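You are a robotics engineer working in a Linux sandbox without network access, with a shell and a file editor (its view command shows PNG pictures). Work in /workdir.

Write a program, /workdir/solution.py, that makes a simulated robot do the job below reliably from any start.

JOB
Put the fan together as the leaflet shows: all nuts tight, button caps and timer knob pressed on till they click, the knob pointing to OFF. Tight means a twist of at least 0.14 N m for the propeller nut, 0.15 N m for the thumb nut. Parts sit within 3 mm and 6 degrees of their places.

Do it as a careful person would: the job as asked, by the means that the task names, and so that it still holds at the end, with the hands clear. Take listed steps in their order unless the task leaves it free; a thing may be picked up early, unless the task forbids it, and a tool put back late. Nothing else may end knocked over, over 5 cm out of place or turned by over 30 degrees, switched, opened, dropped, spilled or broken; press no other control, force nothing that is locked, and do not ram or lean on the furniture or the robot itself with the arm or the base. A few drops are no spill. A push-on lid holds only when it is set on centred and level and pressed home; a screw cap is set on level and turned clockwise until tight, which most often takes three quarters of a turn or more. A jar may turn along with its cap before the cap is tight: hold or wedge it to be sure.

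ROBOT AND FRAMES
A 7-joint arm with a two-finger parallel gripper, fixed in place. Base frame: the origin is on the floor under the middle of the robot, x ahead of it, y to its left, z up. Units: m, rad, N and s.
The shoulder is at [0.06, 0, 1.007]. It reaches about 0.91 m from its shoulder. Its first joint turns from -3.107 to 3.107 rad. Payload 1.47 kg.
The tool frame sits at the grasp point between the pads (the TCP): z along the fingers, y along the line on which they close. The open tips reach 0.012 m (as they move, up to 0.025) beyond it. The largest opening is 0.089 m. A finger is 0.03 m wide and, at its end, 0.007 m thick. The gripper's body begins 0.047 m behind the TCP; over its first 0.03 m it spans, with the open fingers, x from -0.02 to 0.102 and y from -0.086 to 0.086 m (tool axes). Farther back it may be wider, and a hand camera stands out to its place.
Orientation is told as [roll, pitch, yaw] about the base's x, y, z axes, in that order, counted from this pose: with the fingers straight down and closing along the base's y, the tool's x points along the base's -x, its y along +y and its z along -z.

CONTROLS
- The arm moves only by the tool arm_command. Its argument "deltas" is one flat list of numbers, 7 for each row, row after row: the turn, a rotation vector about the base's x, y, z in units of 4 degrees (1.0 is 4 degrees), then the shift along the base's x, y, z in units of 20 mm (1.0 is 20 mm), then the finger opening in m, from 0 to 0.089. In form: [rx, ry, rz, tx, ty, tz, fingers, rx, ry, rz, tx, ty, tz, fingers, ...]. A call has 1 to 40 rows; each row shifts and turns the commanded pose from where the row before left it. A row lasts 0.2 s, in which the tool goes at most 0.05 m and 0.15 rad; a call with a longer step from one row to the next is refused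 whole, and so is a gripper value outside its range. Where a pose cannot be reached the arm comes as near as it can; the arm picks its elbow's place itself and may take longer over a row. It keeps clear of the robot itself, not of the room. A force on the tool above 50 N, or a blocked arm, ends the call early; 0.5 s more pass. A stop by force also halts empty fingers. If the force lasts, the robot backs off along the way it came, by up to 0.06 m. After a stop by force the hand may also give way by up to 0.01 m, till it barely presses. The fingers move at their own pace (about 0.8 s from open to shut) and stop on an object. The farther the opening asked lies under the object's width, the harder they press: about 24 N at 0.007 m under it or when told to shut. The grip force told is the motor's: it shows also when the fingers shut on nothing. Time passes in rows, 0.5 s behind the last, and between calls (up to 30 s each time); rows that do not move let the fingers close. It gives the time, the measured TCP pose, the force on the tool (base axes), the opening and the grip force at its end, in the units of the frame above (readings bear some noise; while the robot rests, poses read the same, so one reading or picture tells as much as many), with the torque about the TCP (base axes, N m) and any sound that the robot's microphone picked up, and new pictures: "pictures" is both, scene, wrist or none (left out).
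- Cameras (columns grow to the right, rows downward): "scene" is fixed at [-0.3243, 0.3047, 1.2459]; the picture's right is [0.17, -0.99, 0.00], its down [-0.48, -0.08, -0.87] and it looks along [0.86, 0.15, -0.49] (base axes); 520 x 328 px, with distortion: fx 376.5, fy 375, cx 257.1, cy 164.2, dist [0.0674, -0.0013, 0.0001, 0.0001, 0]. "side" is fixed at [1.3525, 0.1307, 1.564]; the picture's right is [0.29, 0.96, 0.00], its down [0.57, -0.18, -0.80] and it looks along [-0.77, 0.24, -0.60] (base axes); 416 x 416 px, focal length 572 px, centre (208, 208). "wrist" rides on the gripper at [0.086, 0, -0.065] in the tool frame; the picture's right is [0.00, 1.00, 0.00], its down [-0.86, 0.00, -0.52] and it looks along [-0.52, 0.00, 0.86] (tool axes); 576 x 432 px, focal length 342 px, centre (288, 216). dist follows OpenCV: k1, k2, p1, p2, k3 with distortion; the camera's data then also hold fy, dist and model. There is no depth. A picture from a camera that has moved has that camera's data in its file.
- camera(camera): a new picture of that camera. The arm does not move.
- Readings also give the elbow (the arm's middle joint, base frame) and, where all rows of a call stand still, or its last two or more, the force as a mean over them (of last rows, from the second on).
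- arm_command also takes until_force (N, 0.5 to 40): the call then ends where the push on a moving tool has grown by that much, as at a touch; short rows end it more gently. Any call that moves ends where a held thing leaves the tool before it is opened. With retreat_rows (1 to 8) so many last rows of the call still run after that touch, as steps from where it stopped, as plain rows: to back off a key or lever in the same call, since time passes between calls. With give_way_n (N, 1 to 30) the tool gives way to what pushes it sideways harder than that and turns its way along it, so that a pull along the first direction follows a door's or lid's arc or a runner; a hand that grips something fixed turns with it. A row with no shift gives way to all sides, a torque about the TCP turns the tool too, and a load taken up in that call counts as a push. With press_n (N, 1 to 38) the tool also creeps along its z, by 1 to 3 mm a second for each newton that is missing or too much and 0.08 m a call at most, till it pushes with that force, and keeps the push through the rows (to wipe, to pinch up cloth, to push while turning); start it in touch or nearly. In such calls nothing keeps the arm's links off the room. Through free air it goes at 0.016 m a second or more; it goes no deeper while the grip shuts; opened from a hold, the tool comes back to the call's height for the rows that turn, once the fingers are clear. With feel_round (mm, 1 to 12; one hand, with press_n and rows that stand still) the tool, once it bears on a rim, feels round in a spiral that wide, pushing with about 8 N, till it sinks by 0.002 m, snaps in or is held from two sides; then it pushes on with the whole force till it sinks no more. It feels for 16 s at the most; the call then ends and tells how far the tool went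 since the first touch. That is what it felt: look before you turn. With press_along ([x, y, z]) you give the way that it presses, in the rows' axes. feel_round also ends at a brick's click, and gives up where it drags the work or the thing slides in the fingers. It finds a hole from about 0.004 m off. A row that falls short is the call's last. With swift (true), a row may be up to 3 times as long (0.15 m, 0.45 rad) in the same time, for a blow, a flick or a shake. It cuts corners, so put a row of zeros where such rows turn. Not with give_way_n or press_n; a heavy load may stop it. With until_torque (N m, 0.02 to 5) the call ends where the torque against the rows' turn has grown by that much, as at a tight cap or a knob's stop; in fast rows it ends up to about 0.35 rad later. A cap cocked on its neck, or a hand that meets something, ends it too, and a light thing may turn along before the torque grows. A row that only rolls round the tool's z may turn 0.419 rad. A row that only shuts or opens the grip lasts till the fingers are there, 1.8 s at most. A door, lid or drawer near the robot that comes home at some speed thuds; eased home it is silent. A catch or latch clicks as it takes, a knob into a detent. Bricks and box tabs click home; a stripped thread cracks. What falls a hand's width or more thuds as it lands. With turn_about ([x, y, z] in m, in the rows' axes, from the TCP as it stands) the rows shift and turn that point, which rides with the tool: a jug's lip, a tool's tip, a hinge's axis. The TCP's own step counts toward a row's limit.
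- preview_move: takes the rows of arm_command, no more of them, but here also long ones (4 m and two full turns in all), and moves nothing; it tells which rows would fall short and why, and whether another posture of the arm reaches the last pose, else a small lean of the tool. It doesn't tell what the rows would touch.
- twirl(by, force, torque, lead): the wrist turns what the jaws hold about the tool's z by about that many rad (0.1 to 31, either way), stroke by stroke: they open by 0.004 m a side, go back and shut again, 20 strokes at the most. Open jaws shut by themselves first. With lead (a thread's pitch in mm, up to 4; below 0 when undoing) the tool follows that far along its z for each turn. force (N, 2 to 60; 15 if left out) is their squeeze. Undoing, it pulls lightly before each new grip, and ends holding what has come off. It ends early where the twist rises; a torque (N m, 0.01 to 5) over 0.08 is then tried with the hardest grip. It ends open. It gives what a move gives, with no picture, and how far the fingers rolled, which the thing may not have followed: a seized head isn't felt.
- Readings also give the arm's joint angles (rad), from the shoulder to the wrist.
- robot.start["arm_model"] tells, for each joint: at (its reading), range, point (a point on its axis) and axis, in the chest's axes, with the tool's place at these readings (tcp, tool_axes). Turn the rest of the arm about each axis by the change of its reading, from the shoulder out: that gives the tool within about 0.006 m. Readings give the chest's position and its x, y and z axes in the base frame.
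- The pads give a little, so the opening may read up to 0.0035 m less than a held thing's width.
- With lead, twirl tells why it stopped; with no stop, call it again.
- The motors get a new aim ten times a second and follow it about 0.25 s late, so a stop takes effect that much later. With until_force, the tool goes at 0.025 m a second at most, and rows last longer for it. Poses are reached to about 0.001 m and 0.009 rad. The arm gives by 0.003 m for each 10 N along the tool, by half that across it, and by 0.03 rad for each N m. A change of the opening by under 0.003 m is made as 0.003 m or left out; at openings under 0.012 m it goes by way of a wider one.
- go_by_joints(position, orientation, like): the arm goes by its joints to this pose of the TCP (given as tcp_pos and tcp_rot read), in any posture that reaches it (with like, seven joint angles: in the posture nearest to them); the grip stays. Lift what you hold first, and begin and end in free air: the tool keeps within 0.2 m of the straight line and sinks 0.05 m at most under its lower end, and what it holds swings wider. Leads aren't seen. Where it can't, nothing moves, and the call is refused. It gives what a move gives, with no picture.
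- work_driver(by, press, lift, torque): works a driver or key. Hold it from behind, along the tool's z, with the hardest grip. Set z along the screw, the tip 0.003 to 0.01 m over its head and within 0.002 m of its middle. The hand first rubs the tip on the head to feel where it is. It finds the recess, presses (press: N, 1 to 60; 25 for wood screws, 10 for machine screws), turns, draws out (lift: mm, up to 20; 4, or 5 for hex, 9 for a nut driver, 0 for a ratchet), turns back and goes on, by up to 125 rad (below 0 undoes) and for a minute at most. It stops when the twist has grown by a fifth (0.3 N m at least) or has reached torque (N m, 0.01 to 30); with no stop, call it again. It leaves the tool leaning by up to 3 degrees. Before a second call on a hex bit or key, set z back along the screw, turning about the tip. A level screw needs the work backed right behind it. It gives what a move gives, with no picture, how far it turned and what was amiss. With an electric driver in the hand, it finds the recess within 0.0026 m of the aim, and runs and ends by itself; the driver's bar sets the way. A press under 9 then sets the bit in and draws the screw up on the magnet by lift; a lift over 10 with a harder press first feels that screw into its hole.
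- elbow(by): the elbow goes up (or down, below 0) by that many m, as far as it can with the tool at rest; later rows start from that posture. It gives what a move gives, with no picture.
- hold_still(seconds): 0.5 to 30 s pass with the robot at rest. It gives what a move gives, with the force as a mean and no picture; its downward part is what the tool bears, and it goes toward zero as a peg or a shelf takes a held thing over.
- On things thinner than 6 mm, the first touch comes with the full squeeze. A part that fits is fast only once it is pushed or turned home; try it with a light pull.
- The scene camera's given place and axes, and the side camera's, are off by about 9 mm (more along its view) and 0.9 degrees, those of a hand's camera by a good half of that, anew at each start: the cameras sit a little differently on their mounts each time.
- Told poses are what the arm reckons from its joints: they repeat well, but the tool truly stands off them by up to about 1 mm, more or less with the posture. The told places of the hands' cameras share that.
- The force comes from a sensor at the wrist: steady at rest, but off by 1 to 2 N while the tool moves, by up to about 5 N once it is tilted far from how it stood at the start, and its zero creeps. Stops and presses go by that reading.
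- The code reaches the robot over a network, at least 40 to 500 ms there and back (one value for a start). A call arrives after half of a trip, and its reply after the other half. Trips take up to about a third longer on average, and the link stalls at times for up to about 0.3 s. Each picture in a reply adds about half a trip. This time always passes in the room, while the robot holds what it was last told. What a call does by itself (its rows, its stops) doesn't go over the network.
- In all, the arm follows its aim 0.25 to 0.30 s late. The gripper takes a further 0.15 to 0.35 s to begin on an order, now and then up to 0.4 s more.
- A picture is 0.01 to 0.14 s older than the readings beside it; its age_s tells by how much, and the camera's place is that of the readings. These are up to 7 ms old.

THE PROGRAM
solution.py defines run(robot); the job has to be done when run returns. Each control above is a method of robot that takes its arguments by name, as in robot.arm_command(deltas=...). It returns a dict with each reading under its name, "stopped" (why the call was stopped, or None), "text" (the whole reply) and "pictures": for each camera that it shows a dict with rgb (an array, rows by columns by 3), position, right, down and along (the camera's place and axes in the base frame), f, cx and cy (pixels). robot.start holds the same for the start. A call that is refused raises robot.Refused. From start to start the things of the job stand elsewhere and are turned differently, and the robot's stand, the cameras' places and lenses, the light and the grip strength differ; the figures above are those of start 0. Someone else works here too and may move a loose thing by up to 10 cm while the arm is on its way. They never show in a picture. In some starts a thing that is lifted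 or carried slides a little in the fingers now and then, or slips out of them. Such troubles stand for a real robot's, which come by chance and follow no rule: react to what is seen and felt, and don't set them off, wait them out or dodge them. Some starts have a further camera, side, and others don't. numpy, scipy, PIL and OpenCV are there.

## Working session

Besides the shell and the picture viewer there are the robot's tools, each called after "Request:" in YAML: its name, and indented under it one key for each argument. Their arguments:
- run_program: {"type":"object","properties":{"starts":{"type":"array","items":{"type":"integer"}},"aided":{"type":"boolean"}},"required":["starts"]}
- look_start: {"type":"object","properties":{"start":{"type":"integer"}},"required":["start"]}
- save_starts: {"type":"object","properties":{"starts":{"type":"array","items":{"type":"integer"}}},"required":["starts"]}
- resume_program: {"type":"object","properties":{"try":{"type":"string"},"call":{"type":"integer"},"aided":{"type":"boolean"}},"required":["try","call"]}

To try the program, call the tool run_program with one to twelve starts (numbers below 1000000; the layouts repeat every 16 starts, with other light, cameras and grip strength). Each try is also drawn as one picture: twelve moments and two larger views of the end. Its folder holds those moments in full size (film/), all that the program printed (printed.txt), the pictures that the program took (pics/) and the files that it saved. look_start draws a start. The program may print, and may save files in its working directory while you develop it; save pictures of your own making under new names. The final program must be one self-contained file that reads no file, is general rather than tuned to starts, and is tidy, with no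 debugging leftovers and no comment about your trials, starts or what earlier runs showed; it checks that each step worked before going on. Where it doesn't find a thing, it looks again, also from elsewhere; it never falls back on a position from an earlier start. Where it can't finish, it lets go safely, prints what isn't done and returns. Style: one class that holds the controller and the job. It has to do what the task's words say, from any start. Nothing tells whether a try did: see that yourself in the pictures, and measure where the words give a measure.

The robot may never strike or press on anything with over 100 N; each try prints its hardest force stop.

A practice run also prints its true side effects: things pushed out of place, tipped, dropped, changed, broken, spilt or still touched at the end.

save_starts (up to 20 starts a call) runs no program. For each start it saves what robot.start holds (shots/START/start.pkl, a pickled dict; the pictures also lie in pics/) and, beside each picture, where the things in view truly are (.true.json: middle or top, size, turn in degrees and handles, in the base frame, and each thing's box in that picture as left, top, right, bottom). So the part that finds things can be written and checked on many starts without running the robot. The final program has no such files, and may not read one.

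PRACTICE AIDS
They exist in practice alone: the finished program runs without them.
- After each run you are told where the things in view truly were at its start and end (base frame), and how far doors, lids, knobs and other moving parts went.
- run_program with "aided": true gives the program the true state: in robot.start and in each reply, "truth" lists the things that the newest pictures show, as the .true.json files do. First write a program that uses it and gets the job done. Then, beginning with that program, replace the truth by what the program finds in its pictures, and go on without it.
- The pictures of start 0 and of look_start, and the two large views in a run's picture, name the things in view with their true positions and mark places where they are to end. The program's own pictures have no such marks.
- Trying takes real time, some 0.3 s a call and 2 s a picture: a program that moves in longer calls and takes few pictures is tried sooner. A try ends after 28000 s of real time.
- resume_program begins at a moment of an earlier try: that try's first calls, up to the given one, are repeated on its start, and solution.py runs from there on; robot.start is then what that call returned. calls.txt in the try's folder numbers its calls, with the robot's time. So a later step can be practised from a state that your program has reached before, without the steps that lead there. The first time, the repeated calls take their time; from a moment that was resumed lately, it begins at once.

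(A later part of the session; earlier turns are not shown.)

```bash
cd /workdir; python3 -c "
import json
for i in [1,2]:
  d=json.load(open(f'shots/{i}/pics/000_scene.true.json'))
  for t in d['things']: print(t)
"
```

```text
{'name': 'shaft spacer', 'centre': [0.262, 0.456, 0.745], 'size': [0.022, 0.022, 0.01], 'yaw': -172.0, 'tilt': 0, 'foot_top_z': [0.74, 0.75], 'box': [276, 233, 287, 244]}
{'name': 'orange propeller', 'centre': [0.638, 0.484, 0.75], 'size': [0.134, 0.132, 0.02], 'yaw': -105.0, 'tilt': 0, 'foot_top_z': [0.74, 0.76], 'box': [307, 163, 358, 183]}
{'name': 'front grille', 'centre': [0.554, 0.686, 0.757], 'size': [0.17, 0.17, 0.035], 'yaw': 2.0, 'tilt': 0, 'foot_top_z': [0.74, 0.775], 'box': [230, 155, 292, 187]}
{'name': 'propeller nut', 'centre': [0.093, 0.481, 0.748], 'size': [0.028, 0.028, 0.016], 'yaw': -150.0, 'tilt': 0, 'foot_top_z': [0.74, 0.755], 'box': [214, 274, 231, 290]}
{'name': 'thumb nut', 'centre': [0.509, 0.467, 0.751], 'size': [0.025, 0.025, 0.022], 'yaw': -148.0, 'tilt': 0, 'foot_top_z': [0.74, 0.762], 'box': [317, 182, 327, 194]}
{'name': 'thumb nut', 'centre': [0.139, 0.65, 0.751], 'size': [0.025, 0.025, 0.022], 'yaw': 141.0, 'tilt': 0, 'foot_top_z': [0.74, 0.762], 'box': [156, 231, 170, 246]}
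{'name': 'thumb nut', 'centre': [0.355, 0.439, 0.751], 'size': [0.025, 0.025, 0.022], 'yaw': 80.0, 'tilt': 0, 'foot_top_z': [0.74, 0.762], 'box': [302, 210, 314, 224]}
{'name': 'thumb nut', 'centre': [0.169, 0.508, 0.751], 'size': [0.025, 0.025, 0.022], 'yaw': -109.0, 'tilt': 0, 'foot_top_z': [0.74, 0.762], 'box': [226, 243, 240, 259]}
{'name': 'red button cap', 'centre': [0.283, 0.537, 0.747], 'size': [0.019, 0.019, 0.015], 'yaw': 9.0, 'tilt': 0, 'foot_top_z': [0.74, 0.755], 'box': [247, 218, 256, 228]}
{'name': 'white button cap', 'centre': [0.468, 0.556, 0.747], 'size': [0.019, 0.019, 0.015], 'yaw': 17.0, 'tilt': 0, 'foot_top_z': [0.74, 0.755], 'box': [278, 184, 286, 193]}
{'name': 'blue button cap', 'centre': [0.15, 0.583, 0.747], 'size': [0.019, 0.019, 0.015], 'yaw': 166.0, 'tilt': 0, 'foot_top_z': [0.74, 0.755], 'box': [189, 241, 200, 254]}
{'name': 'timer knob', 'centre': [0.397, 0.514, 0.749], 'size': [0.033, 0.033, 0.018], 'yaw': -111.0, 'tilt': 0, 'foot_top_z': [0.74, 0.758], 'box': [278, 196, 293, 210]}
{'name': 'shaft spacer', 'centre': [0.06, 0.371, 0.745], 'size': [0.022, 0.022, 0.01], 'yaw': 87.0, 'tilt': 0, 'foot_top_z': [0.74, 0.75], 'box': [254, 275, 269, 291]}
{'name': 'orange propeller', 'centre': [0.542, 0.419, 0.75], 'size': [0.134, 0.132, 0.02], 'yaw': 80.0, 'tilt': 0, 'foot_top_z': [0.74, 0.76], 'box': [240, 155, 292, 175]}
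{'name': 'front grille', 'centre': [0.5, 0.613, 0.757], 'size': [0.17, 0.17, 0.035], 'yaw': 0.0, 'tilt': 0, 'foot_top_z': [0.74, 0.775], 'box': [160, 154, 227, 164]}
{'name': 'propeller nut', 'centre': [0.054, 0.422, 0.748], 'size': [0.028, 0.028, 0.016], 'yaw': 26.0, 'tilt': 0, 'foot_top_z': [0.74, 0.755], 'box': [217, 273, 236, 291]}
{'name': 'thumb nut', 'centre': [0.152, 0.342, 0.751], 'size': [0.025, 0.025, 0.022], 'yaw': -89.0, 'tilt': 0, 'foot_top_z': [0.74, 0.762], 'box': [278, 238, 293, 256]}
{'name': 'thumb nut', 'centre': [0.107, 0.505, 0.751], 'size': [0.025, 0.025, 0.022], 'yaw': 101.0, 'tilt': 0, 'foot_top_z': [0.74, 0.762], 'box': [174, 245, 190, 262]}
{'name': 'thumb nut', 'centre': [0.126, 0.424, 0.751], 'size': [0.025, 0.025, 0.022], 'yaw': 158.0, 'tilt': 0, 'foot_top_z': [0.74, 0.762], 'box': [227, 242, 242, 261]}
{'name': 'thumb nut', 'centre': [0.228, 0.364, 0.751], 'size': [0.025, 0.025, 0.022], 'yaw': -6.0, 'tilt': 0, 'foot_top_z': [0.74, 0.762], 'box': [270, 216, 284, 232]}
{'name': 'red button cap', 'centre': [0.418, 0.424, 0.747], 'size': [0.019, 0.019, 0.015], 'yaw': 156.0, 'tilt': 0, 'foot_top_z': [0.74, 0.755], 'box': [254, 180, 263, 189]}
{'name': 'white button cap', 'centre': [0.433, 0.49, 0.747], 'size': [0.019, 0.019, 0.015], 'yaw': 14.0, 'tilt': 0, 'foot_top_z': [0.74, 0.755], 'box': [231, 175, 235, 184]}
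{'name': 'blue button cap', 'centre': [0.259, 0.425, 0.747], 'size': [0.019, 0.019, 0.015], 'yaw': 22.0, 'tilt': 0, 'foot_top_z': [0.74, 0.755], 'box': [242, 211, 252, 222]}
{'name': 'timer knob', 'centre': [0.398, 0.374, 0.749], 'size': [0.033, 0.033, 0.018], 'yaw': 71.0, 'tilt': 0, 'foot_top_z': [0.74, 0.758], 'box': [272, 182, 287, 195]}
{'name': 'glass chimney', 'centre': [0.045, 0.63, 0.802], 'size': [0.058, 0.058, 0.125], 'yaw': 0.0, 'tilt': 0, 'foot_top_z': [0.74, 0.865], 'box': [62, 196, 107, 287]}
{'name': 'smoke cap', 'centre': [0.04, 0.49, 0.754], 'size': [0.042, 0.042, 0.028], 'yaw': 0.0, 'tilt': 0, 'foot_top_z': [0.74, 0.768], 'box': [163, 266, 193, 293]}
{'name': 'filler cap', 'centre': [-0.005, 0.41, 0.748], 'size': [0.026, 0.026, 0.017], 'yaw': 0.0, 'tilt': 0, 'foot_top_z': [0.74, 0.757], 'box': [217, 297, 236, 319]}
{'name': 'lamp tank', 'centre': [-0.106, 0.56, 0.773], 'size': [0.173, 0.136, 0.066], 'yaw': 0.0, 'tilt': 0, 'foot_top_z': [0.74, 0.806], 'box': [16, 286, 131, 332]}
```

```bash
cd /workdir; cat > tmp/truth.py <<'E'
import json,pickle,numpy as np
for i in range(16):
    th=[]
    for c in ['scene','wrist','side']:
        d=json.load(open(f'shots/{i}/pics/000_{c}.true.json'))
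        for t in d['things']:
            if not any(t['name']==u['name'] and t['centre']==u['centre'] for u in th): th.append(t)
    H=[t for t in th if t['name']=='fan housing']
    H=H[0] if H else dict(centre=None,yaw=None,size=None)
    print('==',i,H['centre'],H['yaw'],H['size'])
    print('   ',' '.join(f"{t['name'].replace(' button cap','').replace('thumb nut','TN').replace('propeller','P').replace('shaft ','').replace('front ','').replace('timer ','').replace('orange ','')}({(t['centre'][0])*1000:.0f},{(t['centre'][1])*1000:.0f};{t['yaw']:.0f})" for t in sorted(th,key=lambda t:t['name']) if t is not H))
E
python3 tmp/truth.py
```

```text
== 0 [0.313, 0.565, 0.781] 0.0 [0.235, 0.18, 0.083]
    blue(469,465;134) filler cap(45,410;0) grille(550,613;0) P(645,419;39) P nut(393,440;-11) red(257,370;-173) spacer(297,386;95) smoke cap(90,490;0) TN(141,345;-76) TN(112,423;-170) TN(336,437;101) TN(193,384;174) knob(438,382;83) white(144,483;65)
== 1 None None None
    blue(150,583;166) grille(554,686;2) P(638,484;-105) P nut(93,481;-150) red(283,537;9) spacer(262,456;-172) TN(509,467;-148) TN(139,650;141) TN(355,439;80) TN(169,508;-109) knob(397,514;-111) white(468,556;17)
== 2 None None None
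    blue(259,425;22) filler cap(-5,410;0) grille(500,613;0) glass chimney(45,630;0) lamp tank(-106,560;0) P(542,419;80) P nut(54,422;26) red(418,424;156) spacer(60,371;87) smoke cap(40,490;0) TN(152,342;-89) TN(107,505;101) TN(126,424;158) TN(228,364;-6) knob(398,374;71) white(433,490;14)
== 3 [0.313, 0.565, 0.781] 0.0 [0.235, 0.18, 0.083]
    blue(252,382;78) cork seal(-25,410;0) filler cap(45,410;0) grille(550,613;0) P(633,423;-28) P nut(247,431;151) red(292,378;9) spacer(355,431;-101) smoke cap(90,490;0) TN(405,388;177) TN(308,436;79) TN(177,411;-118) TN(110,428;-155) knob(496,415;18) white(465,345;119)
== 4 [0.263, 0.615, 0.781] 0.0 [0.235, 0.18, 0.083]
    blue(158,475;10) filler cap(-5,460;0) grille(500,663;0) glass chimney(45,680;0) P(573,472;93) P nut(353,472;16) red(200,421;169) spacer(275,415;-131) smoke cap(40,540;0) TN(103,602;-130) TN(48,431;-150) TN(264,470;-19) TN(123,417;62) knob(448,465;139) white(406,391;-161)
== 5 None None None
    blue(279,422;118) grille(615,591;3) P(660,403;-80) P nut(259,371;14) red(537,423;114) spacer(456,408;-2) TN(151,436;107) TN(320,360;-86) TN(520,367;-50) TN(213,372;172) knob(363,426;52) white(207,510;84)
== 6 None None None
    blue(86,490;-91) burner collar(-165,410;0) cork seal(-75,410;0) grille(500,613;0) glass chimney(45,630;0) lamp tank(-106,560;0) P(572,403;165) P nut(274,368;6) red(321,349;169) spacer(137,401;101) TN(298,424;11) TN(172,444;-7) TN(448,492;-12) TN(242,416;114) knob(383,346;111) white(110,545;156)
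== 7 None None None
    blue(182,388;-56) cork seal(25,410;0) filler cap(95,410;0) grille(595,606;-3) glass chimney(145,630;0) P(630,429;1) P nut(474,362;142) red(394,425;150) spacer(192,488;169) smoke cap(140,490;0) TN(227,353;170) TN(267,415;71) TN(378,375;13) TN(327,344;-41) knob(513,431;115) white(624,335;107)
== 8 None None None
    blue(354,486;35) grille(600,663;0) P(650,478;-74) P nut(525,457;-4) red(235,453;84) spacer(429,429;-5) TN(314,409;-10) TN(198,561;35) TN(357,436;178) TN(286,458;-85) knob(408,485;84) white(480,468;-71)
== 9 None None None
    blue(403,373;70) grille(523,557;3) P(501,382;0) P nut(357,316;-84) red(63,324;130) spacer(218,362;-21) TN(32,494;-72) TN(255,317;-15) TN(98,391;-65) TN(316,363;173) knob(123,303;-69) white(613,421;59)
== 10 None None None
    blue(303,335;-99) grille(559,605;-1) P(637,418;80) P nut(427,390;-7) red(275,439;-145) spacer(161,452;89) TN(228,421;-170) TN(207,370;73) TN(108,551;-146) TN(91,419;-54) knob(504,475;-70) white(358,431;-77)
== 11 [0.363, 0.565, 0.781] 0.0 [0.235, 0.18, 0.083]
    blue(207,433;-43) grille(630,611;0) P(672,401;-86) P nut(491,386;84) red(531,492;150) spacer(193,370;-50) TN(428,424;105) TN(368,402;-115) TN(138,332;176) TN(137,558;63) knob(273,438;-95) white(495,446;-107)
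== 12 [0.313, 0.615, 0.781] 0.0 [0.235, 0.18, 0.083]
    blue(82,591;-59) grille(570,619;-1) P(570,441;-88) P nut(415,470;-157) red(292,488;-107) spacer(106,475;165) TN(275,427;163) TN(179,469;22) TN(158,390;-96) TN(232,477;121) knob(384,418;95) white(200,427;179)
== 13 None None None
    blue(173,482;81) burner collar(-215,460;0) chimney holder(-305,465;0) cork seal(-125,460;0) grille(450,663;0) lamp tank(-156,610;0) P(535,480;-91) P nut(40,603;158) red(75,452;-99) spacer(299,493;-118) TN(334,443;-177) TN(223,444;145) TN(5,433;-38) TN(153,423;-88) knob(370,392;89) white(67,405;-73)
== 14 [0.313, 0.515, 0.781] 0.0 [0.235, 0.18, 0.083]
    blue(446,394;69) filler cap(45,360;0) grille(550,563;0) glass chimney(95,580;0) P(653,356;158) P nut(110,341;-32) red(150,471;62) spacer(37,296;15) smoke cap(90,440;0) TN(226,382;115) TN(133,518;135) TN(444,328;53) TN(499,336;-72) knob(374,371;151) white(355,303;111)
== 15 [0.363, 0.615, 0.781] 0.0 [0.235, 0.18, 0.083]
    blue(377,483;97) filler cap(95,460;0) grille(600,663;0) glass chimney(145,680;0) P(628,462;-10) P nut(345,433;136) red(207,438;96) spacer(295,426;27) smoke cap(140,540;0) TN(136,410;161) TN(439,484;98) TN(153,462;-155) TN(291,484;23) knob(500,431;32) white(246,437;-113)
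```

```bash
cd /workdir; mkdir -p dev; cat > dev/base.py <<'E'
import numpy as np, cv2, pickle
from scipy.spatial.transform import Rotation as Rot
R0=np.diag([-1.,1.,-1.])
def rmat(rpy): return Rot.from_euler('xyz',rpy).as_matrix()
class B:
    def __init__(s,robot):
        s.r=robot; s.last=robot.start
        s.p=np.array(s.last['tcp_pos'],float); s.R=rmat(s.last['tcp_rot']); s.g=0.089
        s.n=0
    def note(s,o,tag=''):
        s.last=o
        print(tag,'t',o['t'],'p',o['tcp_pos'],'r',o['tcp_rot'],'F',o['force'],'T',o['ft_torque'],'op',o['opening'],o['finger_force'],'j',o['joint angles'],'STOP' if o['stopped'] else '',o['stopped'] or '')
        extra=[k for k in o if k not in ('t','tcp_pos','tcp_rot','force','ft_torque','opening','finger_force','joint angles','stopped','text','pictures','elbow','chest position','chest axes','truth')]
        if extra or o['stopped']: print('     TEXT',o['text'].replace('\n',' | '))
        return o
    def sync(s):
        s.p=np.array(s.last['tcp_pos'],float); s.R=rmat(s.last['tcp_rot'])
    def move(s,p=None,rpy=None,g=None,step=0.04,astep=0.13,hold=0,tag='',**kw):
        p=s.p if p is None else np.array(p,float); R=s.R if rpy is None else rmat(rpy)
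        if g is not None: s.g=g
        rv=Rot.from_matrix(R@s.R.T).as_rotvec(); d=p-s.p
        n=int(max(1,np.ceil(np.linalg.norm(d)/step),np.ceil(np.linalg.norm(rv)/astep)))
        rows=[list(rv/n/np.radians(4))+list(d/n/0.02)+[s.g]]*n+[[0]*6+[s.g]]*hold
        while rows:
            o=s.r.arm_command(deltas=[float(x) for r in rows[:40] for x in r],**kw); rows=rows[40:]
            if o['stopped']: break
        s.note(o,tag)
        s.p=p;s.R=R
        if o['stopped']: s.sync()
        return o
    def snap(s,name,cam='wrist'):
        o=s.r.camera(camera=cam)
        d=dict(o['pictures'][cam]); d['tcp_pos']=s.last['tcp_pos']; d['tcp_rot']=s.last['tcp_rot']; d['truth']=o.get('truth'); d['opening']=s.last['opening']
        pickle.dump(d,open(f'my_{name}.pkl','wb'))
        cv2.imwrite(f'my_{name}.png',d['rgb'][...,::-1])
        return o
E
cat > dev/p1.py <<'E'
def run(robot):
    b=B(robot)
    print(robot.start.get('truth'))
    b.move([0.313,0.45,1.05])
    b.move([0.313,0.565,1.0],[0,-0.54,0],hold=1); b.snap('top1')
    b.move([0.313,0.565,0.93],[0,0,0],hold=1); b.snap('top2')
    b.move([0.40,0.565,0.88],[0,0,0],hold=1); b.snap('top3')
    b.move([0.40,0.50,1.05],[0,0,0.8],hold=1); b.snap('top4')
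    b.move([0.40,0.50,1.05],[0,-0.4,1.2],hold=1); b.snap('l1')
    b.move([0.36,0.58,1.0],[0,-0.4,1.3],hold=1); b.snap('l2')
E
cat dev/base.py dev/p1.py > solution.py
```

```text
(no output)
```

Request:
run_program:
  starts: [0]
  aided: true

```text
start 0: the program ran to its end; ended at 15 s after 13 calls; force stops 0; side effects: none; picture: runs/002_start0/film.png
truly, at the start (base frame, m): shaft spacer middle [0.297, 0.386, 0.745], turned 95.0 degrees; orange propeller middle [0.645, 0.419, 0.75], turned 39.0 degrees; front grille middle [0.55, 0.613, 0.757], turned 0.0 degrees; propeller nut middle [0.393, 0.44, 0.748], turned -11.0 degrees; thumb nut middle [0.141, 0.345, 0.751], turned -76.0 degrees; thumb nut middle [0.112, 0.423, 0.751], turned -170.0 degrees; thumb nut middle [0.336, 0.437, 0.751], turned 101.0 degrees; thumb nut middle [0.193, 0.384, 0.751], turned 174.0 degrees; red button cap middle [0.257, 0.37, 0.747], turned -173.0 degrees; white button cap middle [0.144, 0.483, 0.747], turned 65.0 degrees; blue button cap middle [0.469, 0.465, 0.747], turned 134.0 degrees; timer knob middle [0.438, 0.382, 0.749], turned 83.0 degrees; fan housing middle [0.313, 0.565, 0.781], turned 0.0 degrees; filler cap middle [0.045, 0.41, 0.748], turned 0.0 degrees; smoke cap middle [0.09, 0.49, 0.754], turned 0.0 degrees
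truly, at the end (base frame, m): shaft spacer middle [0.297, 0.386, 0.745], turned 95.0 degrees; orange propeller middle [0.645, 0.419, 0.75], turned 39.0 degrees; front grille middle [0.55, 0.613, 0.757], turned 0.0 degrees; propeller nut middle [0.393, 0.44, 0.748], turned -11.0 degrees; thumb nut middle [0.141, 0.345, 0.751], turned -76.0 degrees; thumb nut middle [0.112, 0.423, 0.751], turned -170.0 degrees; thumb nut middle [0.336, 0.437, 0.751], turned 101.0 degrees; thumb nut middle [0.193, 0.384, 0.751], turned 174.0 degrees; red button cap middle [0.257, 0.37, 0.747], turned -173.0 degrees; white button cap middle [0.144, 0.483, 0.747], turned 65.0 degrees; blue button cap middle [0.469, 0.465, 0.747], turned 134.0 degrees; timer knob middle [0.438, 0.382, 0.749], turned 83.0 degrees; fan housing middle [0.313, 0.565, 0.781], turned 0.0 degrees; leaflet middle [0.384, 0.795, 0.873], turned 0.0 degrees; glass chimney middle [0.095, 0.63, 0.802], turned 0.0 degrees; smoke cap middle [0.09, 0.49, 0.754], turned 0.0 degrees
.0], [0.0, 0.0, 1.0]]
 t 7.6 p [0.3998, 0.5648, 0.8793] r [-0.002, 0.0, -0.003] F [0.3, 0.0, -0.2] T [-0.01, 0.04, 0.0] op 0.0888 0.0 j [0.869, 0.759, 0.25, 1.22, -0.185, 1.185, -2.014]  
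     TEXT t: 7.6 | tcp_pos: [0.3998, 0.5648, 0.8793] | tcp_rot: [-0.002, 0.0, -0.003] | force: [0.3, 0.0, -0.2] | ft_torque: [-0.01, 0.04, 0.0] | opening: 0.0888 | finger_force: 0.0 | joint angles: [0.869, 0.759, 0.25, 1.22, -0.185, 1.185, -2.014] | elbow: [0.204, 0.191, 1.184] | joints allow a turn about the tool's z of: [5.411, -1.222] | chest position: [-0.0, -0.0001, 1.007] | chest axes: [[1.0, -0.0001, 0.0], [0.0001, 1.0, 0.0], [0.0, 0.0, 1.0]]
 t 10.2 p [0.3993, 0.4995, 1.05] r [-0.003, -0.003, 0.801] F [0.3, 0.2, -0.4] T [-0.03, 0.06, 0.0] op 0.0888 0.1 j [0.689, 0.503, 0.433, 1.166, -0.209, 1.511, -2.857]  
     TEXT t: 10.2 | tcp_pos: [0.3993, 0.4995, 1.05] | tcp_rot: [-0.003, -0.003, 0.801] | force: [0.3, 0.2, -0.4] | ft_torque: [-0.03, 0.06, 0.0] | opening: 0.0888 | finger_force: 0.1 | joint angles: [0.689, 0.503, 0.433, 1.166, -0.209, 1.511, -2.857] | elbow: [0.187, 0.133, 1.241] | joints allow a turn about the tool's z of: [6.109, -0.175] | chest position: [-0.0, -0.0001, 1.007] | chest axes: [[1.0, 0.0, 0.0], [0.0, 1.0, 0.0], [0.0, 0.0, 1.0]]
 t 12.4 p [0.3998, 0.4997, 1.0498] r [0.0, -0.4, 1.201] F [0.0, 0.9, -0.1] T [-0.11, 0.0, -0.02] op 0.0888 0.0 j [-0.216, 0.466, 1.384, 1.752, -0.504, 0.927, -3.06]  
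     TEXT t: 12.4 | tcp_pos: [0.3998, 0.4997, 1.0498] | tcp_rot: [0.0, -0.4, 1.201] | force: [0.0, 0.9, -0.1] | ft_torque: [-0.11, 0.0, -0.02] | opening: 0.0888 | finger_force: 0.0 | joint angles: [-0.216, 0.466, 1.384, 1.752, -0.504, 0.927, -3.06] | elbow: [0.208, 0.02, 1.2641] | joints allow a turn about the tool's z of: [6.283, -0.175] | chest position: [-0.0, -0.0001, 1.007] | chest axes: [[1.0, 0.0, 0.0], [0.0, 1.0, 0.0], [0.0, 0.0, 1.0]]
 t 14.3 p [0.3603, 0.5797, 0.9992] r [0.002, -0.4, 1.297] F [0.6, 0.5, 0.1] T [-0.07, 0.08, 0.03] op 0.0888 0.2 j [0.152, 0.658, 1.199, 1.621, -0.707, 0.913, -2.95]  
     TEXT t: 14.3 | tcp_pos: [0.3603, 0.5797, 0.9992] | tcp_rot: [0.002, -0.4, 1.297] | force: [0.6, 0.5, 0.1] | ft_torque: [-0.07, 0.08, 0.03] | opening: 0.0888 | finger_force: 0.2 | joint angles: [0.152, 0.658, 1.199, 1.621, -0.707, 0.913, -2.95] | elbow: [0.2449, 0.078, 1.2269] | joints allow a turn about the tool's z of: [6.283, -0.175] | chest position: [-0.0, -0.0001, 1.007] | chest axes: [[1.0, 0.0001, 0.0], [-0.0001, 1.0, 0.0], [0.0, 0.0, 1.0]]
```

```bash
cd /workdir; ls runs/002_start0 runs/002_start0/*/; cat runs/002_start0/calls.txt; head -c 1500 runs/002_start0/printed.txt; cd runs/002_start0; python3 -c "
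import cv2,numpy as np
ims=[cv2.imread(f'my_{n}.png') for n in ['top1','top2','top3','top4','l1','l2']]
cv2.imwrite('/workdir/tmp/a.png',np.vstack([np.hstack(ims[:3]),np.hstack(ims[3:])]))"
```

```text
runs/002_start0:
calls.txt
film
film.png
my_l1.pkl
my_l1.png
my_l2.pkl
my_l2.png
my_top1.pkl
my_top1.png
my_top2.pkl
my_top2.png
my_top3.pkl
my_top3.png
my_top4.pkl
my_top4.png
pics
printed.txt
solution.py

runs/002_start0/film/:
00_0s.png
01_0s.png
02_6s.png
03_6s.png
04_6s.png
05_6s.png
06_12s.png
07_12s.png
08_12s.png
09_12s.png
10_15s.png
11_15s.png

runs/002_start0/pics/:
000_scene.json
000_scene.png
000_side.json
000_side.png
000_wrist.json
000_wrist.png
003_wrist.json
003_wrist.png
006_wrist.json
006_wrist.png
008_wrist.json
008_wrist.png
010_wrist.json
010_wrist.png
013_wrist.json
013_wrist.png
015_wrist.json
015_wrist.png
1 1.7 s arm_command
2 3.7 s arm_command
3 3.9 s camera
4 5.9 s arm_command
5 6.0 s camera
6 7.6 s arm_command
7 7.8 s camera
8 10.2 s arm_command
9 10.4 s camera
10 12.4 s arm_command
11 12.5 s camera
12 14.3 s arm_command
13 14.4 s camera
[{'name': 'shaft spacer', 'centre': [0.297, 0.386, 0.745], 'size': [0.022, 0.022, 0.01], 'yaw': 95.0, 'tilt': 0, 'foot_top_z': [0.74, 0.75]}, {'name': 'orange propeller', 'centre': [0.645, 0.419, 0.75], 'size': [0.134, 0.132, 0.02], 'yaw': 39.0, 'tilt': 0, 'foot_top_z': [0.74, 0.76]}, {'name': 'front grille', 'centre': [0.55, 0.613, 0.757], 'size': [0.17, 0.17, 0.035], 'yaw': 0.0, 'tilt': 0, 'foot_top_z': [0.74, 0.775]}, {'name': 'propeller nut', 'centre': [0.393, 0.44, 0.748], 'size': [0.028, 0.028, 0.016], 'yaw': -11.0, 'tilt': 0, 'foot_top_z': [0.74, 0.755]}, {'name': 'thumb nut', 'centre': [0.141, 0.345, 0.751], 'size': [0.025, 0.025, 0.022], 'yaw': -76.0, 'tilt': 0, 'foot_top_z': [0.74, 0.762]}, {'name':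 'thumb nut', 'centre': [0.112, 0.423, 0.751], 'size': [0.025, 0.025, 0.022], 'yaw': -170.0, 'tilt': 0, 'foot_top_z': [0.74, 0.762]}, {'name': 'thumb nut', 'centre': [0.336, 0.437, 0.751], 'size': [0.025, 0.025, 0.022], 'yaw': 101.0, 'tilt': 0, 'foot_top_z': [0.74, 0.762]}, {'name': 'thumb nut', 'centre': [0.193, 0.384, 0.751], 'size': [0.025, 0.025, 0.022], 'yaw': 174.0, 'tilt': 0, 'foot_top_z': [0.74, 0.762]}, {'name': 'red button cap', 'centre': [0.257, 0.37, 0.747], 'size': [0.019, 0.019, 0.015], 'yaw': -173.0, 'tilt': 0, 'foot_top_z': [0.74, 0.755]}, {'name': 'white button cap', 'centre': [0.144, 0.483, 0.747], 'size': [0.019, 0.019, 0.015], 'yaw': 65.0, 'tilt': 0, 'foot_top_z': [0.74, 0.755]}, {'name': 'blue button cap', 'centre': [0.469, 0.465, 0.747], 'size': [0.0
```

View /workdir/tmp/a.png

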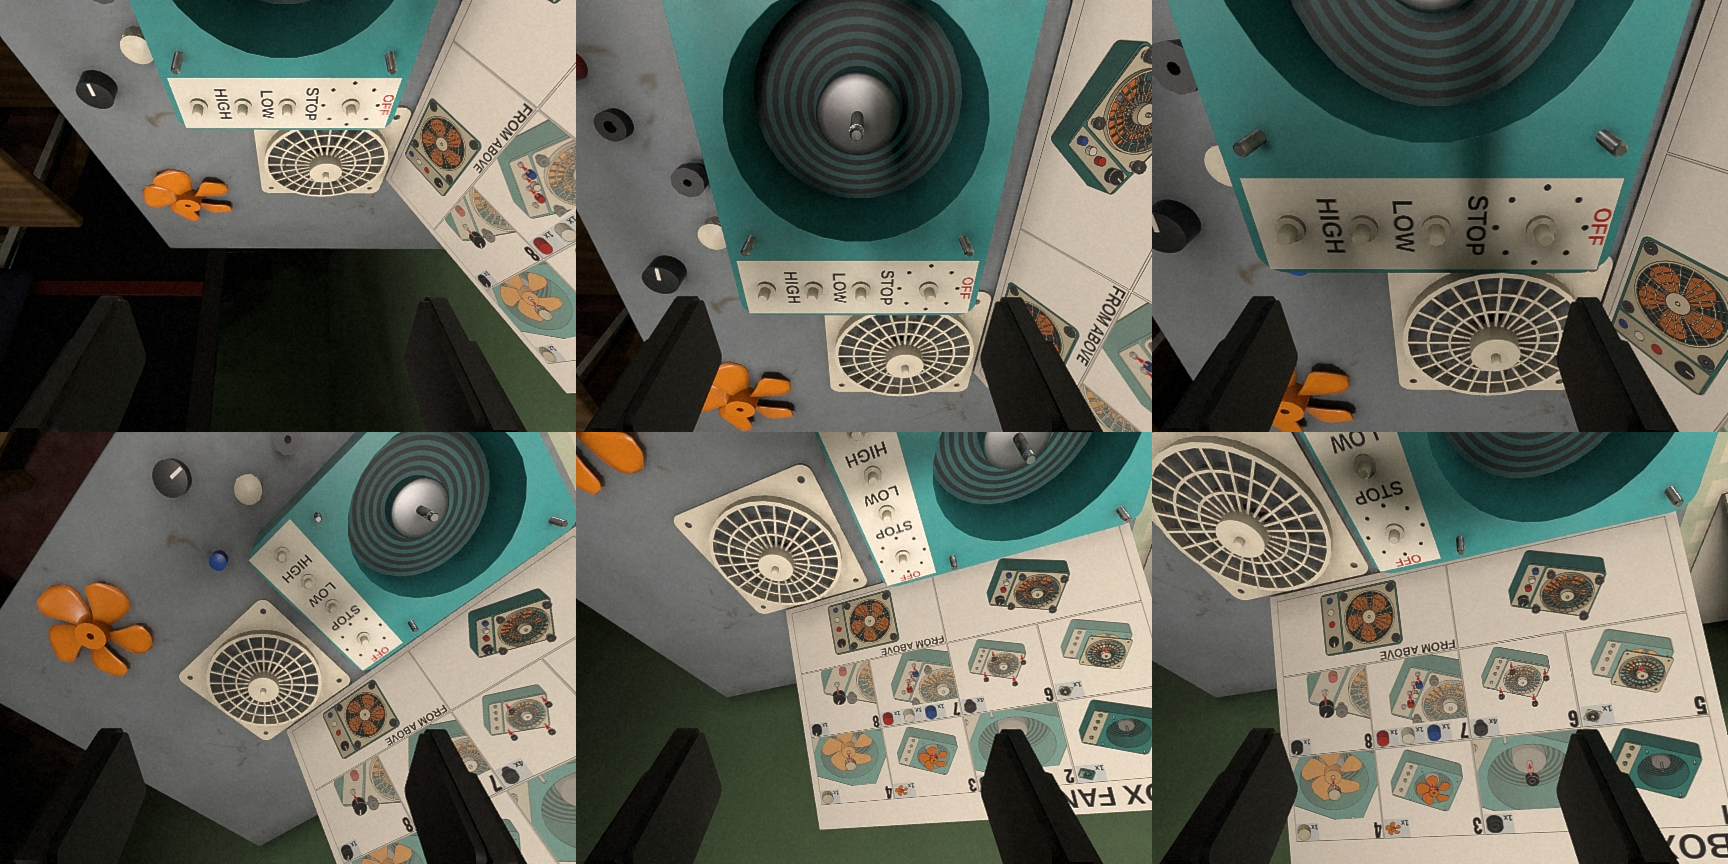

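View /workdir/runs/002_start0/film.png

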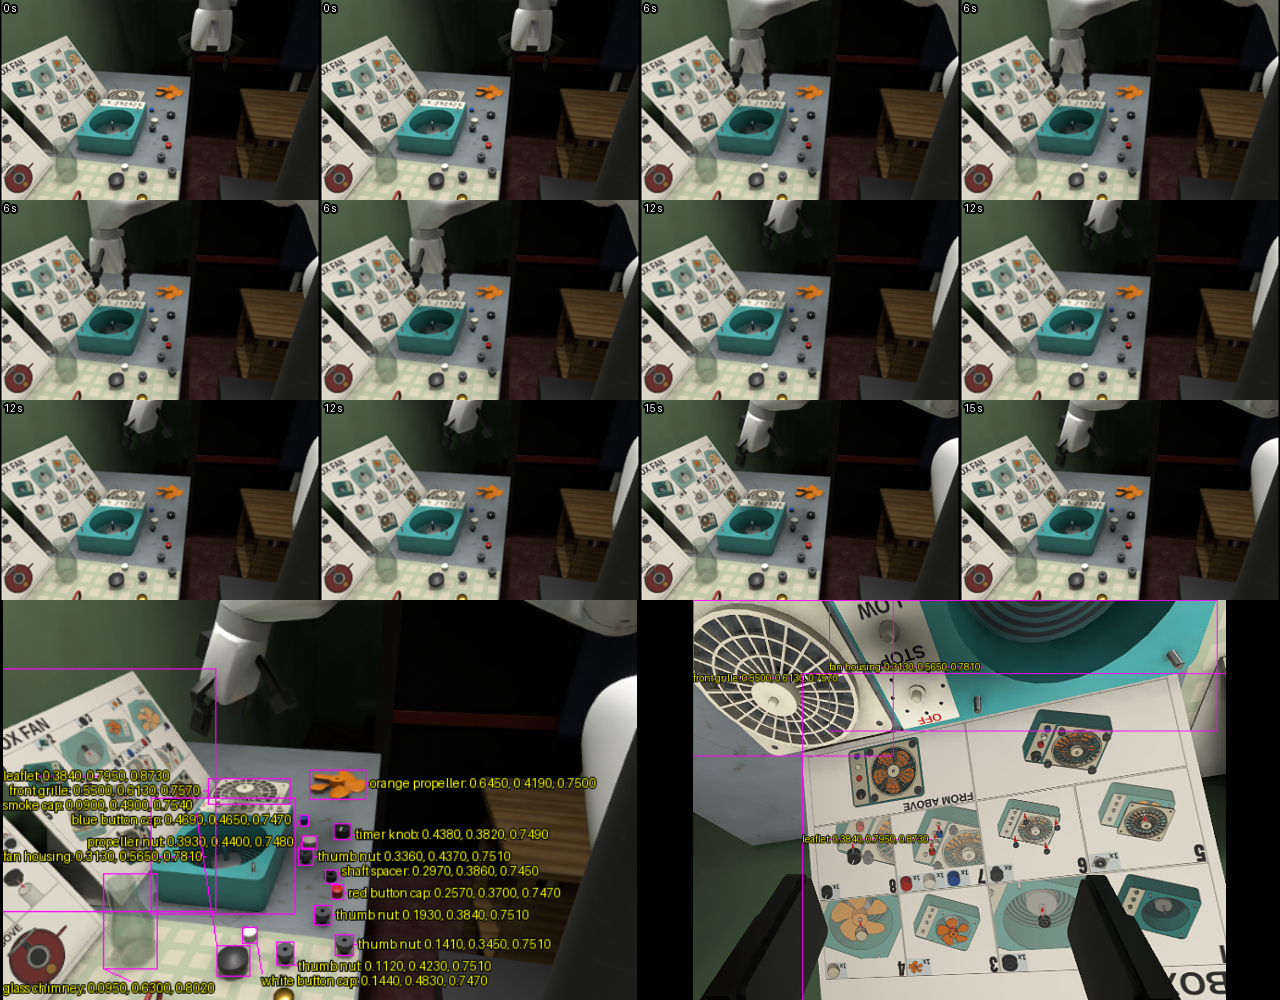

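```bash
cd /workdir; cat >> dev/base.py <<'E'
    def cam_at(s,c,rpy,**kw):
        R=rmat(rpy)@R0
        return s.move(np.array(c)-R@np.array([0.086,0,-0.065]),rpy,hold=1,**kw)
E
sed -i "s/'chest axes','truth')/'chest axes','truth',\"joints allow a turn about the tool's z of\")/" dev/base.py
cat > dev/p1.py <<'E'
def run(robot):
    b=B(robot)
    b.move([0.313,0.45,1.05])
    b.move([0.40,0.50,1.05],[0,-0.38,1.4])
    for i,(x,y,z) in enumerate([(0.47,0.66,1.04),(0.30,0.66,1.04),(0.30,0.62,0.99),(0.47,0.62,0.99),(0.47,0.58,0.94),(0.30,0.58,0.95)]):
        o=b.cam_at([x,y,z],[0,-0.38,1.45]); o=b.snap(f'l{i}')
    print([t for t in o['truth'] if t['name'] in('leaflet','fan housing')])
E
cat dev/base.py dev/p1.py > solution.py
```

```text
(no output)
```

Request:
run_program:
  starts: [0]
  aided: true

```text
start 0: the program ran to its end; ended at 18 s after 14 calls; force stops 0; side effects: none; picture: runs/003_start0/film.png
truly, at the start (base frame, m): shaft spacer middle [0.297, 0.386, 0.745], turned 95.0 degrees; orange propeller middle [0.645, 0.419, 0.75], turned 39.0 degrees; front grille middle [0.55, 0.613, 0.757], turned 0.0 degrees; propeller nut middle [0.393, 0.44, 0.748], turned -11.0 degrees; thumb nut middle [0.141, 0.345, 0.751], turned -76.0 degrees; thumb nut middle [0.112, 0.423, 0.751], turned -170.0 degrees; thumb nut middle [0.336, 0.437, 0.751], turned 101.0 degrees; thumb nut middle [0.193, 0.384, 0.751], turned 174.0 degrees; red button cap middle [0.257, 0.37, 0.747], turned -173.0 degrees; white button cap middle [0.144, 0.483, 0.747], turned 65.0 degrees; blue button cap middle [0.469, 0.465, 0.747], turned 134.0 degrees; timer knob middle [0.438, 0.382, 0.749], turned 83.0 degrees; fan housing middle [0.313, 0.565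, 0.781], turned 0.0 degrees; filler cap middle [0.045, 0.41, 0.748], turned 0.0 degrees; smoke cap middle [0.09, 0.49, 0.754], turned 0.0 degrees
truly, at the end (base frame, m): shaft spacer middle [0.297, 0.386, 0.745], turned 95.0 degrees; orange propeller middle [0.645, 0.419, 0.75], turned 39.0 degrees; front grille middle [0.55, 0.613, 0.757], turned 0.0 degrees; propeller nut middle [0.393, 0.44, 0.748], turned -11.0 degrees; thumb nut middle [0.141, 0.345, 0.751], turned -76.0 degrees; thumb nut middle [0.112, 0.423, 0.751], turned -170.0 degrees; thumb nut middle [0.336, 0.437, 0.751], turned 101.0 degrees; thumb nut middle [0.193, 0.384, 0.751], turned 174.0 degrees; red button cap middle [0.257, 0.37, 0.747], turned -173.0 degrees; white button cap middle [0.144, 0.483, 0.747], turned 65.0 degrees; blue button cap middle [0.469, 0.465, 0.747], turned 134.0 degrees; timer knob middle [0.438, 0.382, 0.749], turned 83.0 degrees; fan housing middle [0.313, 0.565, 0.781], turned 0.0 degrees; glass chimney middle [0.095, 0.63, 0.802], turned 0.0 degrees; smoke cap middle [0.09, 0.49, 0.754], turned 0.0 degrees; filler cap middle [0.045, 0.41, 0.748], turned 0.0 degrees
 t 1.7 p [0.3127, 0.4505, 1.0499] r [-0.001, 0.0, -0.002] F [0.2, 0.4, 0.2] T [-0.04, 0.03, 0.01] op 0.0888 0.1 j [0.89, 0.131, 0.185, 1.648, -0.026, 1.367, -2.063]  
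 t 5.9 p [0.3997, 0.5, 1.0502] r [0.0, -0.381, 1.4] F [0.3, 0.5, -0.3] T [-0.06, 0.04, 0.02] op 0.0888 0.1 j [-0.213, 0.873, 1.653, 1.658, -0.899, 1.197, -3.058]  
 t 8.1 p [0.4303, 0.5964, 1.0355] r [0.003, -0.38, 1.414] F [0.2, 0.2, -0.1] T [-0.02, 0.03, 0.01] op 0.0888 0.1 j [0.314, 1.37, 1.977, 1.145, -1.578, 1.641, -3.06]  
     TEXT t: 8.1 | tcp_pos: [0.4303, 0.5964, 1.0355] | tcp_rot: [0.003, -0.38, 1.414] | force: [0.2, 0.2, -0.1] | ft_torque: [-0.02, 0.03, 0.01] | opening: 0.0888 | finger_force: 0.1 | joint angles: [0.314, 1.37, 1.977, 1.145, -1.578, 1.641, -3.06] | elbow: [0.314, 0.133, 1.0859] | out of reach, approached as far as the arm can: row 3 (row 3: joint 7 at its end (1 is at the shoulder); short by 0.018 m and 0.0 rad) | joints allow a turn about the tool's z of: [6.109, 0.0] | chest position: [-0.0, -0.0001, 1.007] | chest axes: [[1.0, 0.0, 0.0], [0.0, 1.0, 0.0], [0.0, 0.0, 1.0]]
 t 10.2 p [0.2607, 0.5958, 1.0354] r [0.001, -0.38, 1.414] F [0.3, 0.4, -0.5] T [-0.03, 0.05, 0.02] op 0.0888 0.1 j [0.283, 1.367, 1.991, 1.58, -1.534, 1.646, -2.648]  
 t 11.8 p [0.2608, 0.556, 0.986] r [0.003, -0.382, 1.414] F [0.3, 0.2, -0.6] T [0.01, 0.04, 0.01] op 0.0888 0.0 j [0.117, 1.471, 1.97, 1.833, -1.567, 1.602, -2.588]  
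 t 14.0 p [0.4309, 0.5554, 0.9858] r [0.003, -0.38, 1.414] F [0.4, 0.5, -0.1] T [-0.06, 0.05, 0.02] op 0.0888 0.0 j [0.105, 1.484, 1.958, 1.45, -1.583, 1.588, -2.988]  
 t 15.6 p [0.4302, 0.5154, 0.9356] r [0.003, -0.382, 1.414] F [0.2, 0.6, -0.3] T [-0.08, 0.02, 0.01] op 0.0888 0.1 j [-0.066, 1.593, 1.92, 1.681, -1.627, 1.545, -2.953]  
 t 17.9 p [0.2607, 0.5158, 0.9462] r [0.003, -0.38, 1.414] F [0.6, 0.5, -0.2] T [-0.05, 0.08, 0.03] op 0.0888 0.0 j [-0.031, 1.559, 1.941, 2.033, -1.604, 1.578, -2.559]  
[{'name': 'fan housing', 'centre': [0.313, 0.565, 0.781], 'size': [0.235, 0.18, 0.083], 'yaw': 0.0, 'tilt': 0, 'foot_top_z': [0.74, 0.823]}]
```

```bash
cd /workdir/runs/003_start0; python3 -c "
import cv2,numpy as np
ims=[cv2.resize(cv2.imread(f'my_l{n}.png')[::-1,::-1],None,fx=1.6,fy=1.6,interpolation=cv2.INTER_CUBIC) for n in range(6)]
cv2.imwrite('/workdir/tmp/a.png',np.vstack([np.hstack([ims[1],ims[0]]),np.hstack(ims[2:4])]))"
```

```text
(no output)
```

View /workdir/tmp/a.png

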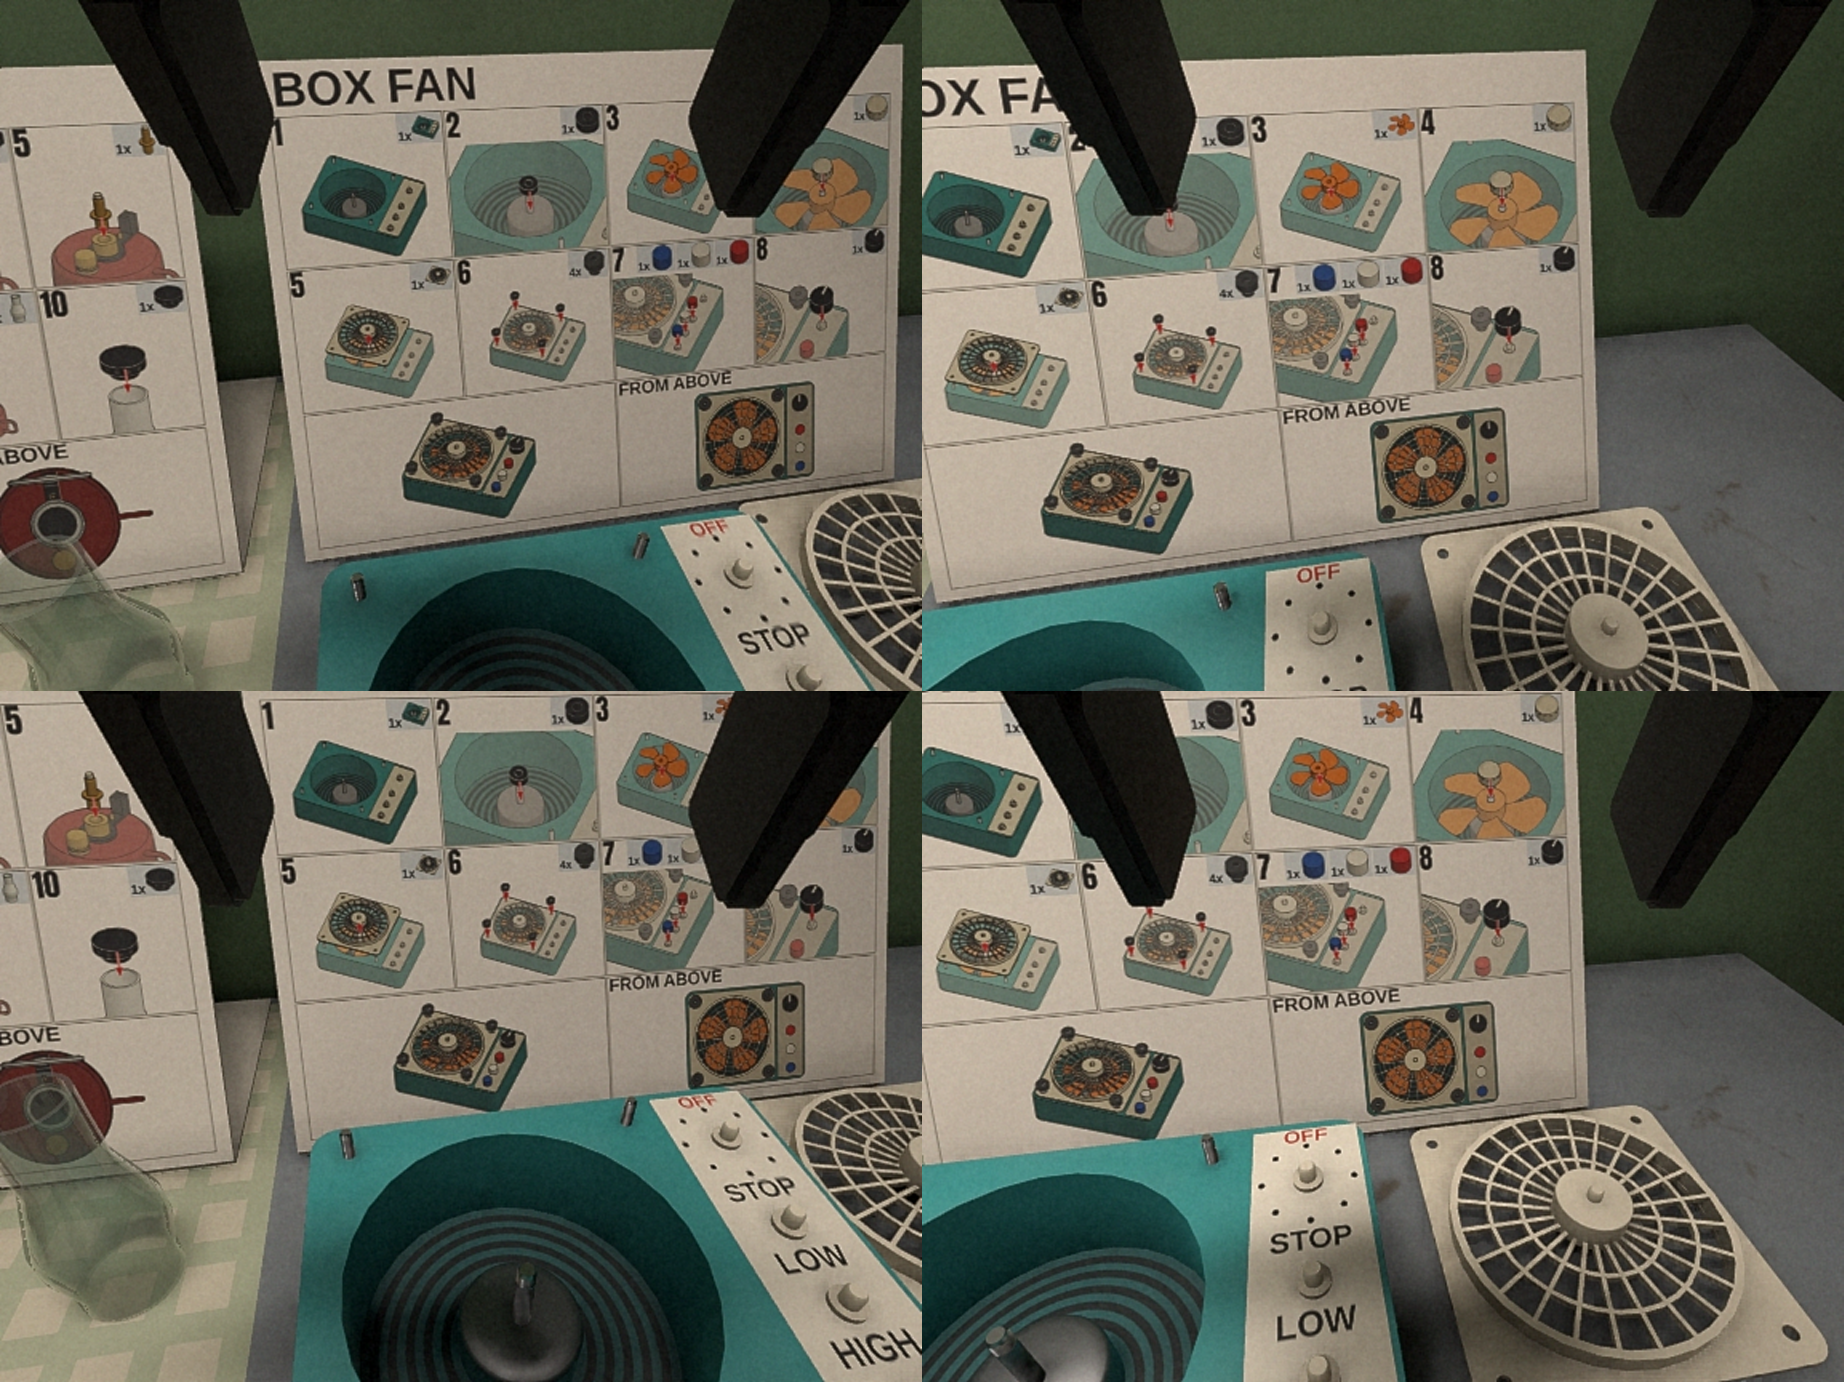

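```bash
cd /workdir; cat >> dev/base.py <<'E'
    def look(s,pt,rpy,dist,up=0.0,**kw):
        R=rmat(rpy)@R0
        al=R@np.array([-0.5176,0,0.8556]); dn=R@np.array([-0.8556,0,-0.5176])
        return s.cam_at(np.array(pt)-al*dist+dn*up,rpy,**kw)
E
cat > dev/p1.py <<'E'
def run(robot):
    b=B(robot)
    T={t['name']:t['centre'] for t in robot.start['truth']}
    b.move([0.313,0.40,0.95],[0,0.544,0])
    for n in ['shaft spacer','orange propeller','propeller nut','thumb nut','red button cap','timer knob']:
        b.look(T[n],[0,0.544,0],0.145); b.snap(n.replace(' ','_')+'_top')
    b.move([0.313,0.37,0.9],[0,0,0])
    for n in ['shaft spacer','orange propeller','propeller nut','thumb nut','red button cap','timer knob']:
        c=np.array(T[n])
        b.move([c[0]-0.02,c[1],0.81],[0,-0.3,0],hold=1); b.snap(n.replace(' ','_')+'_side')
    b.move([0.4,0.4,0.95],[0,0.544,0])
    b.look(T['front grille'],[0,0.544,0],0.2); b.snap('grille_top')
    b.look([0.285,0.565,0.80],[0,0.544,0],0.16); b.snap('shaft_top')
    b.look([0.40,0.565,0.81],[0,0.544,0],0.15); b.snap('panel_top')
    b.look([0.30,0.565,0.80],[0,0.544,0],0.26); b.snap('housing_top')
    b.move([0.285,0.565,0.86],[0,0,0],hold=1); b.snap('shaft_side')
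    b.move([0.37,0.565,0.86],[0,-0.3,0],hold=1); b.snap('panel_side')
    b.move([0.37,0.5,0.95],[0,0,0],hold=1)
    b.move([0.37,0.5,0.95],[0,0,-1.57],hold=1)
    b.move([0.285,0.565,0.90],[0,0,-1.57],hold=1); b.snap('shaft_side2')
E
cat dev/base.py dev/p1.py > solution.py
```

```text
(no output)
```

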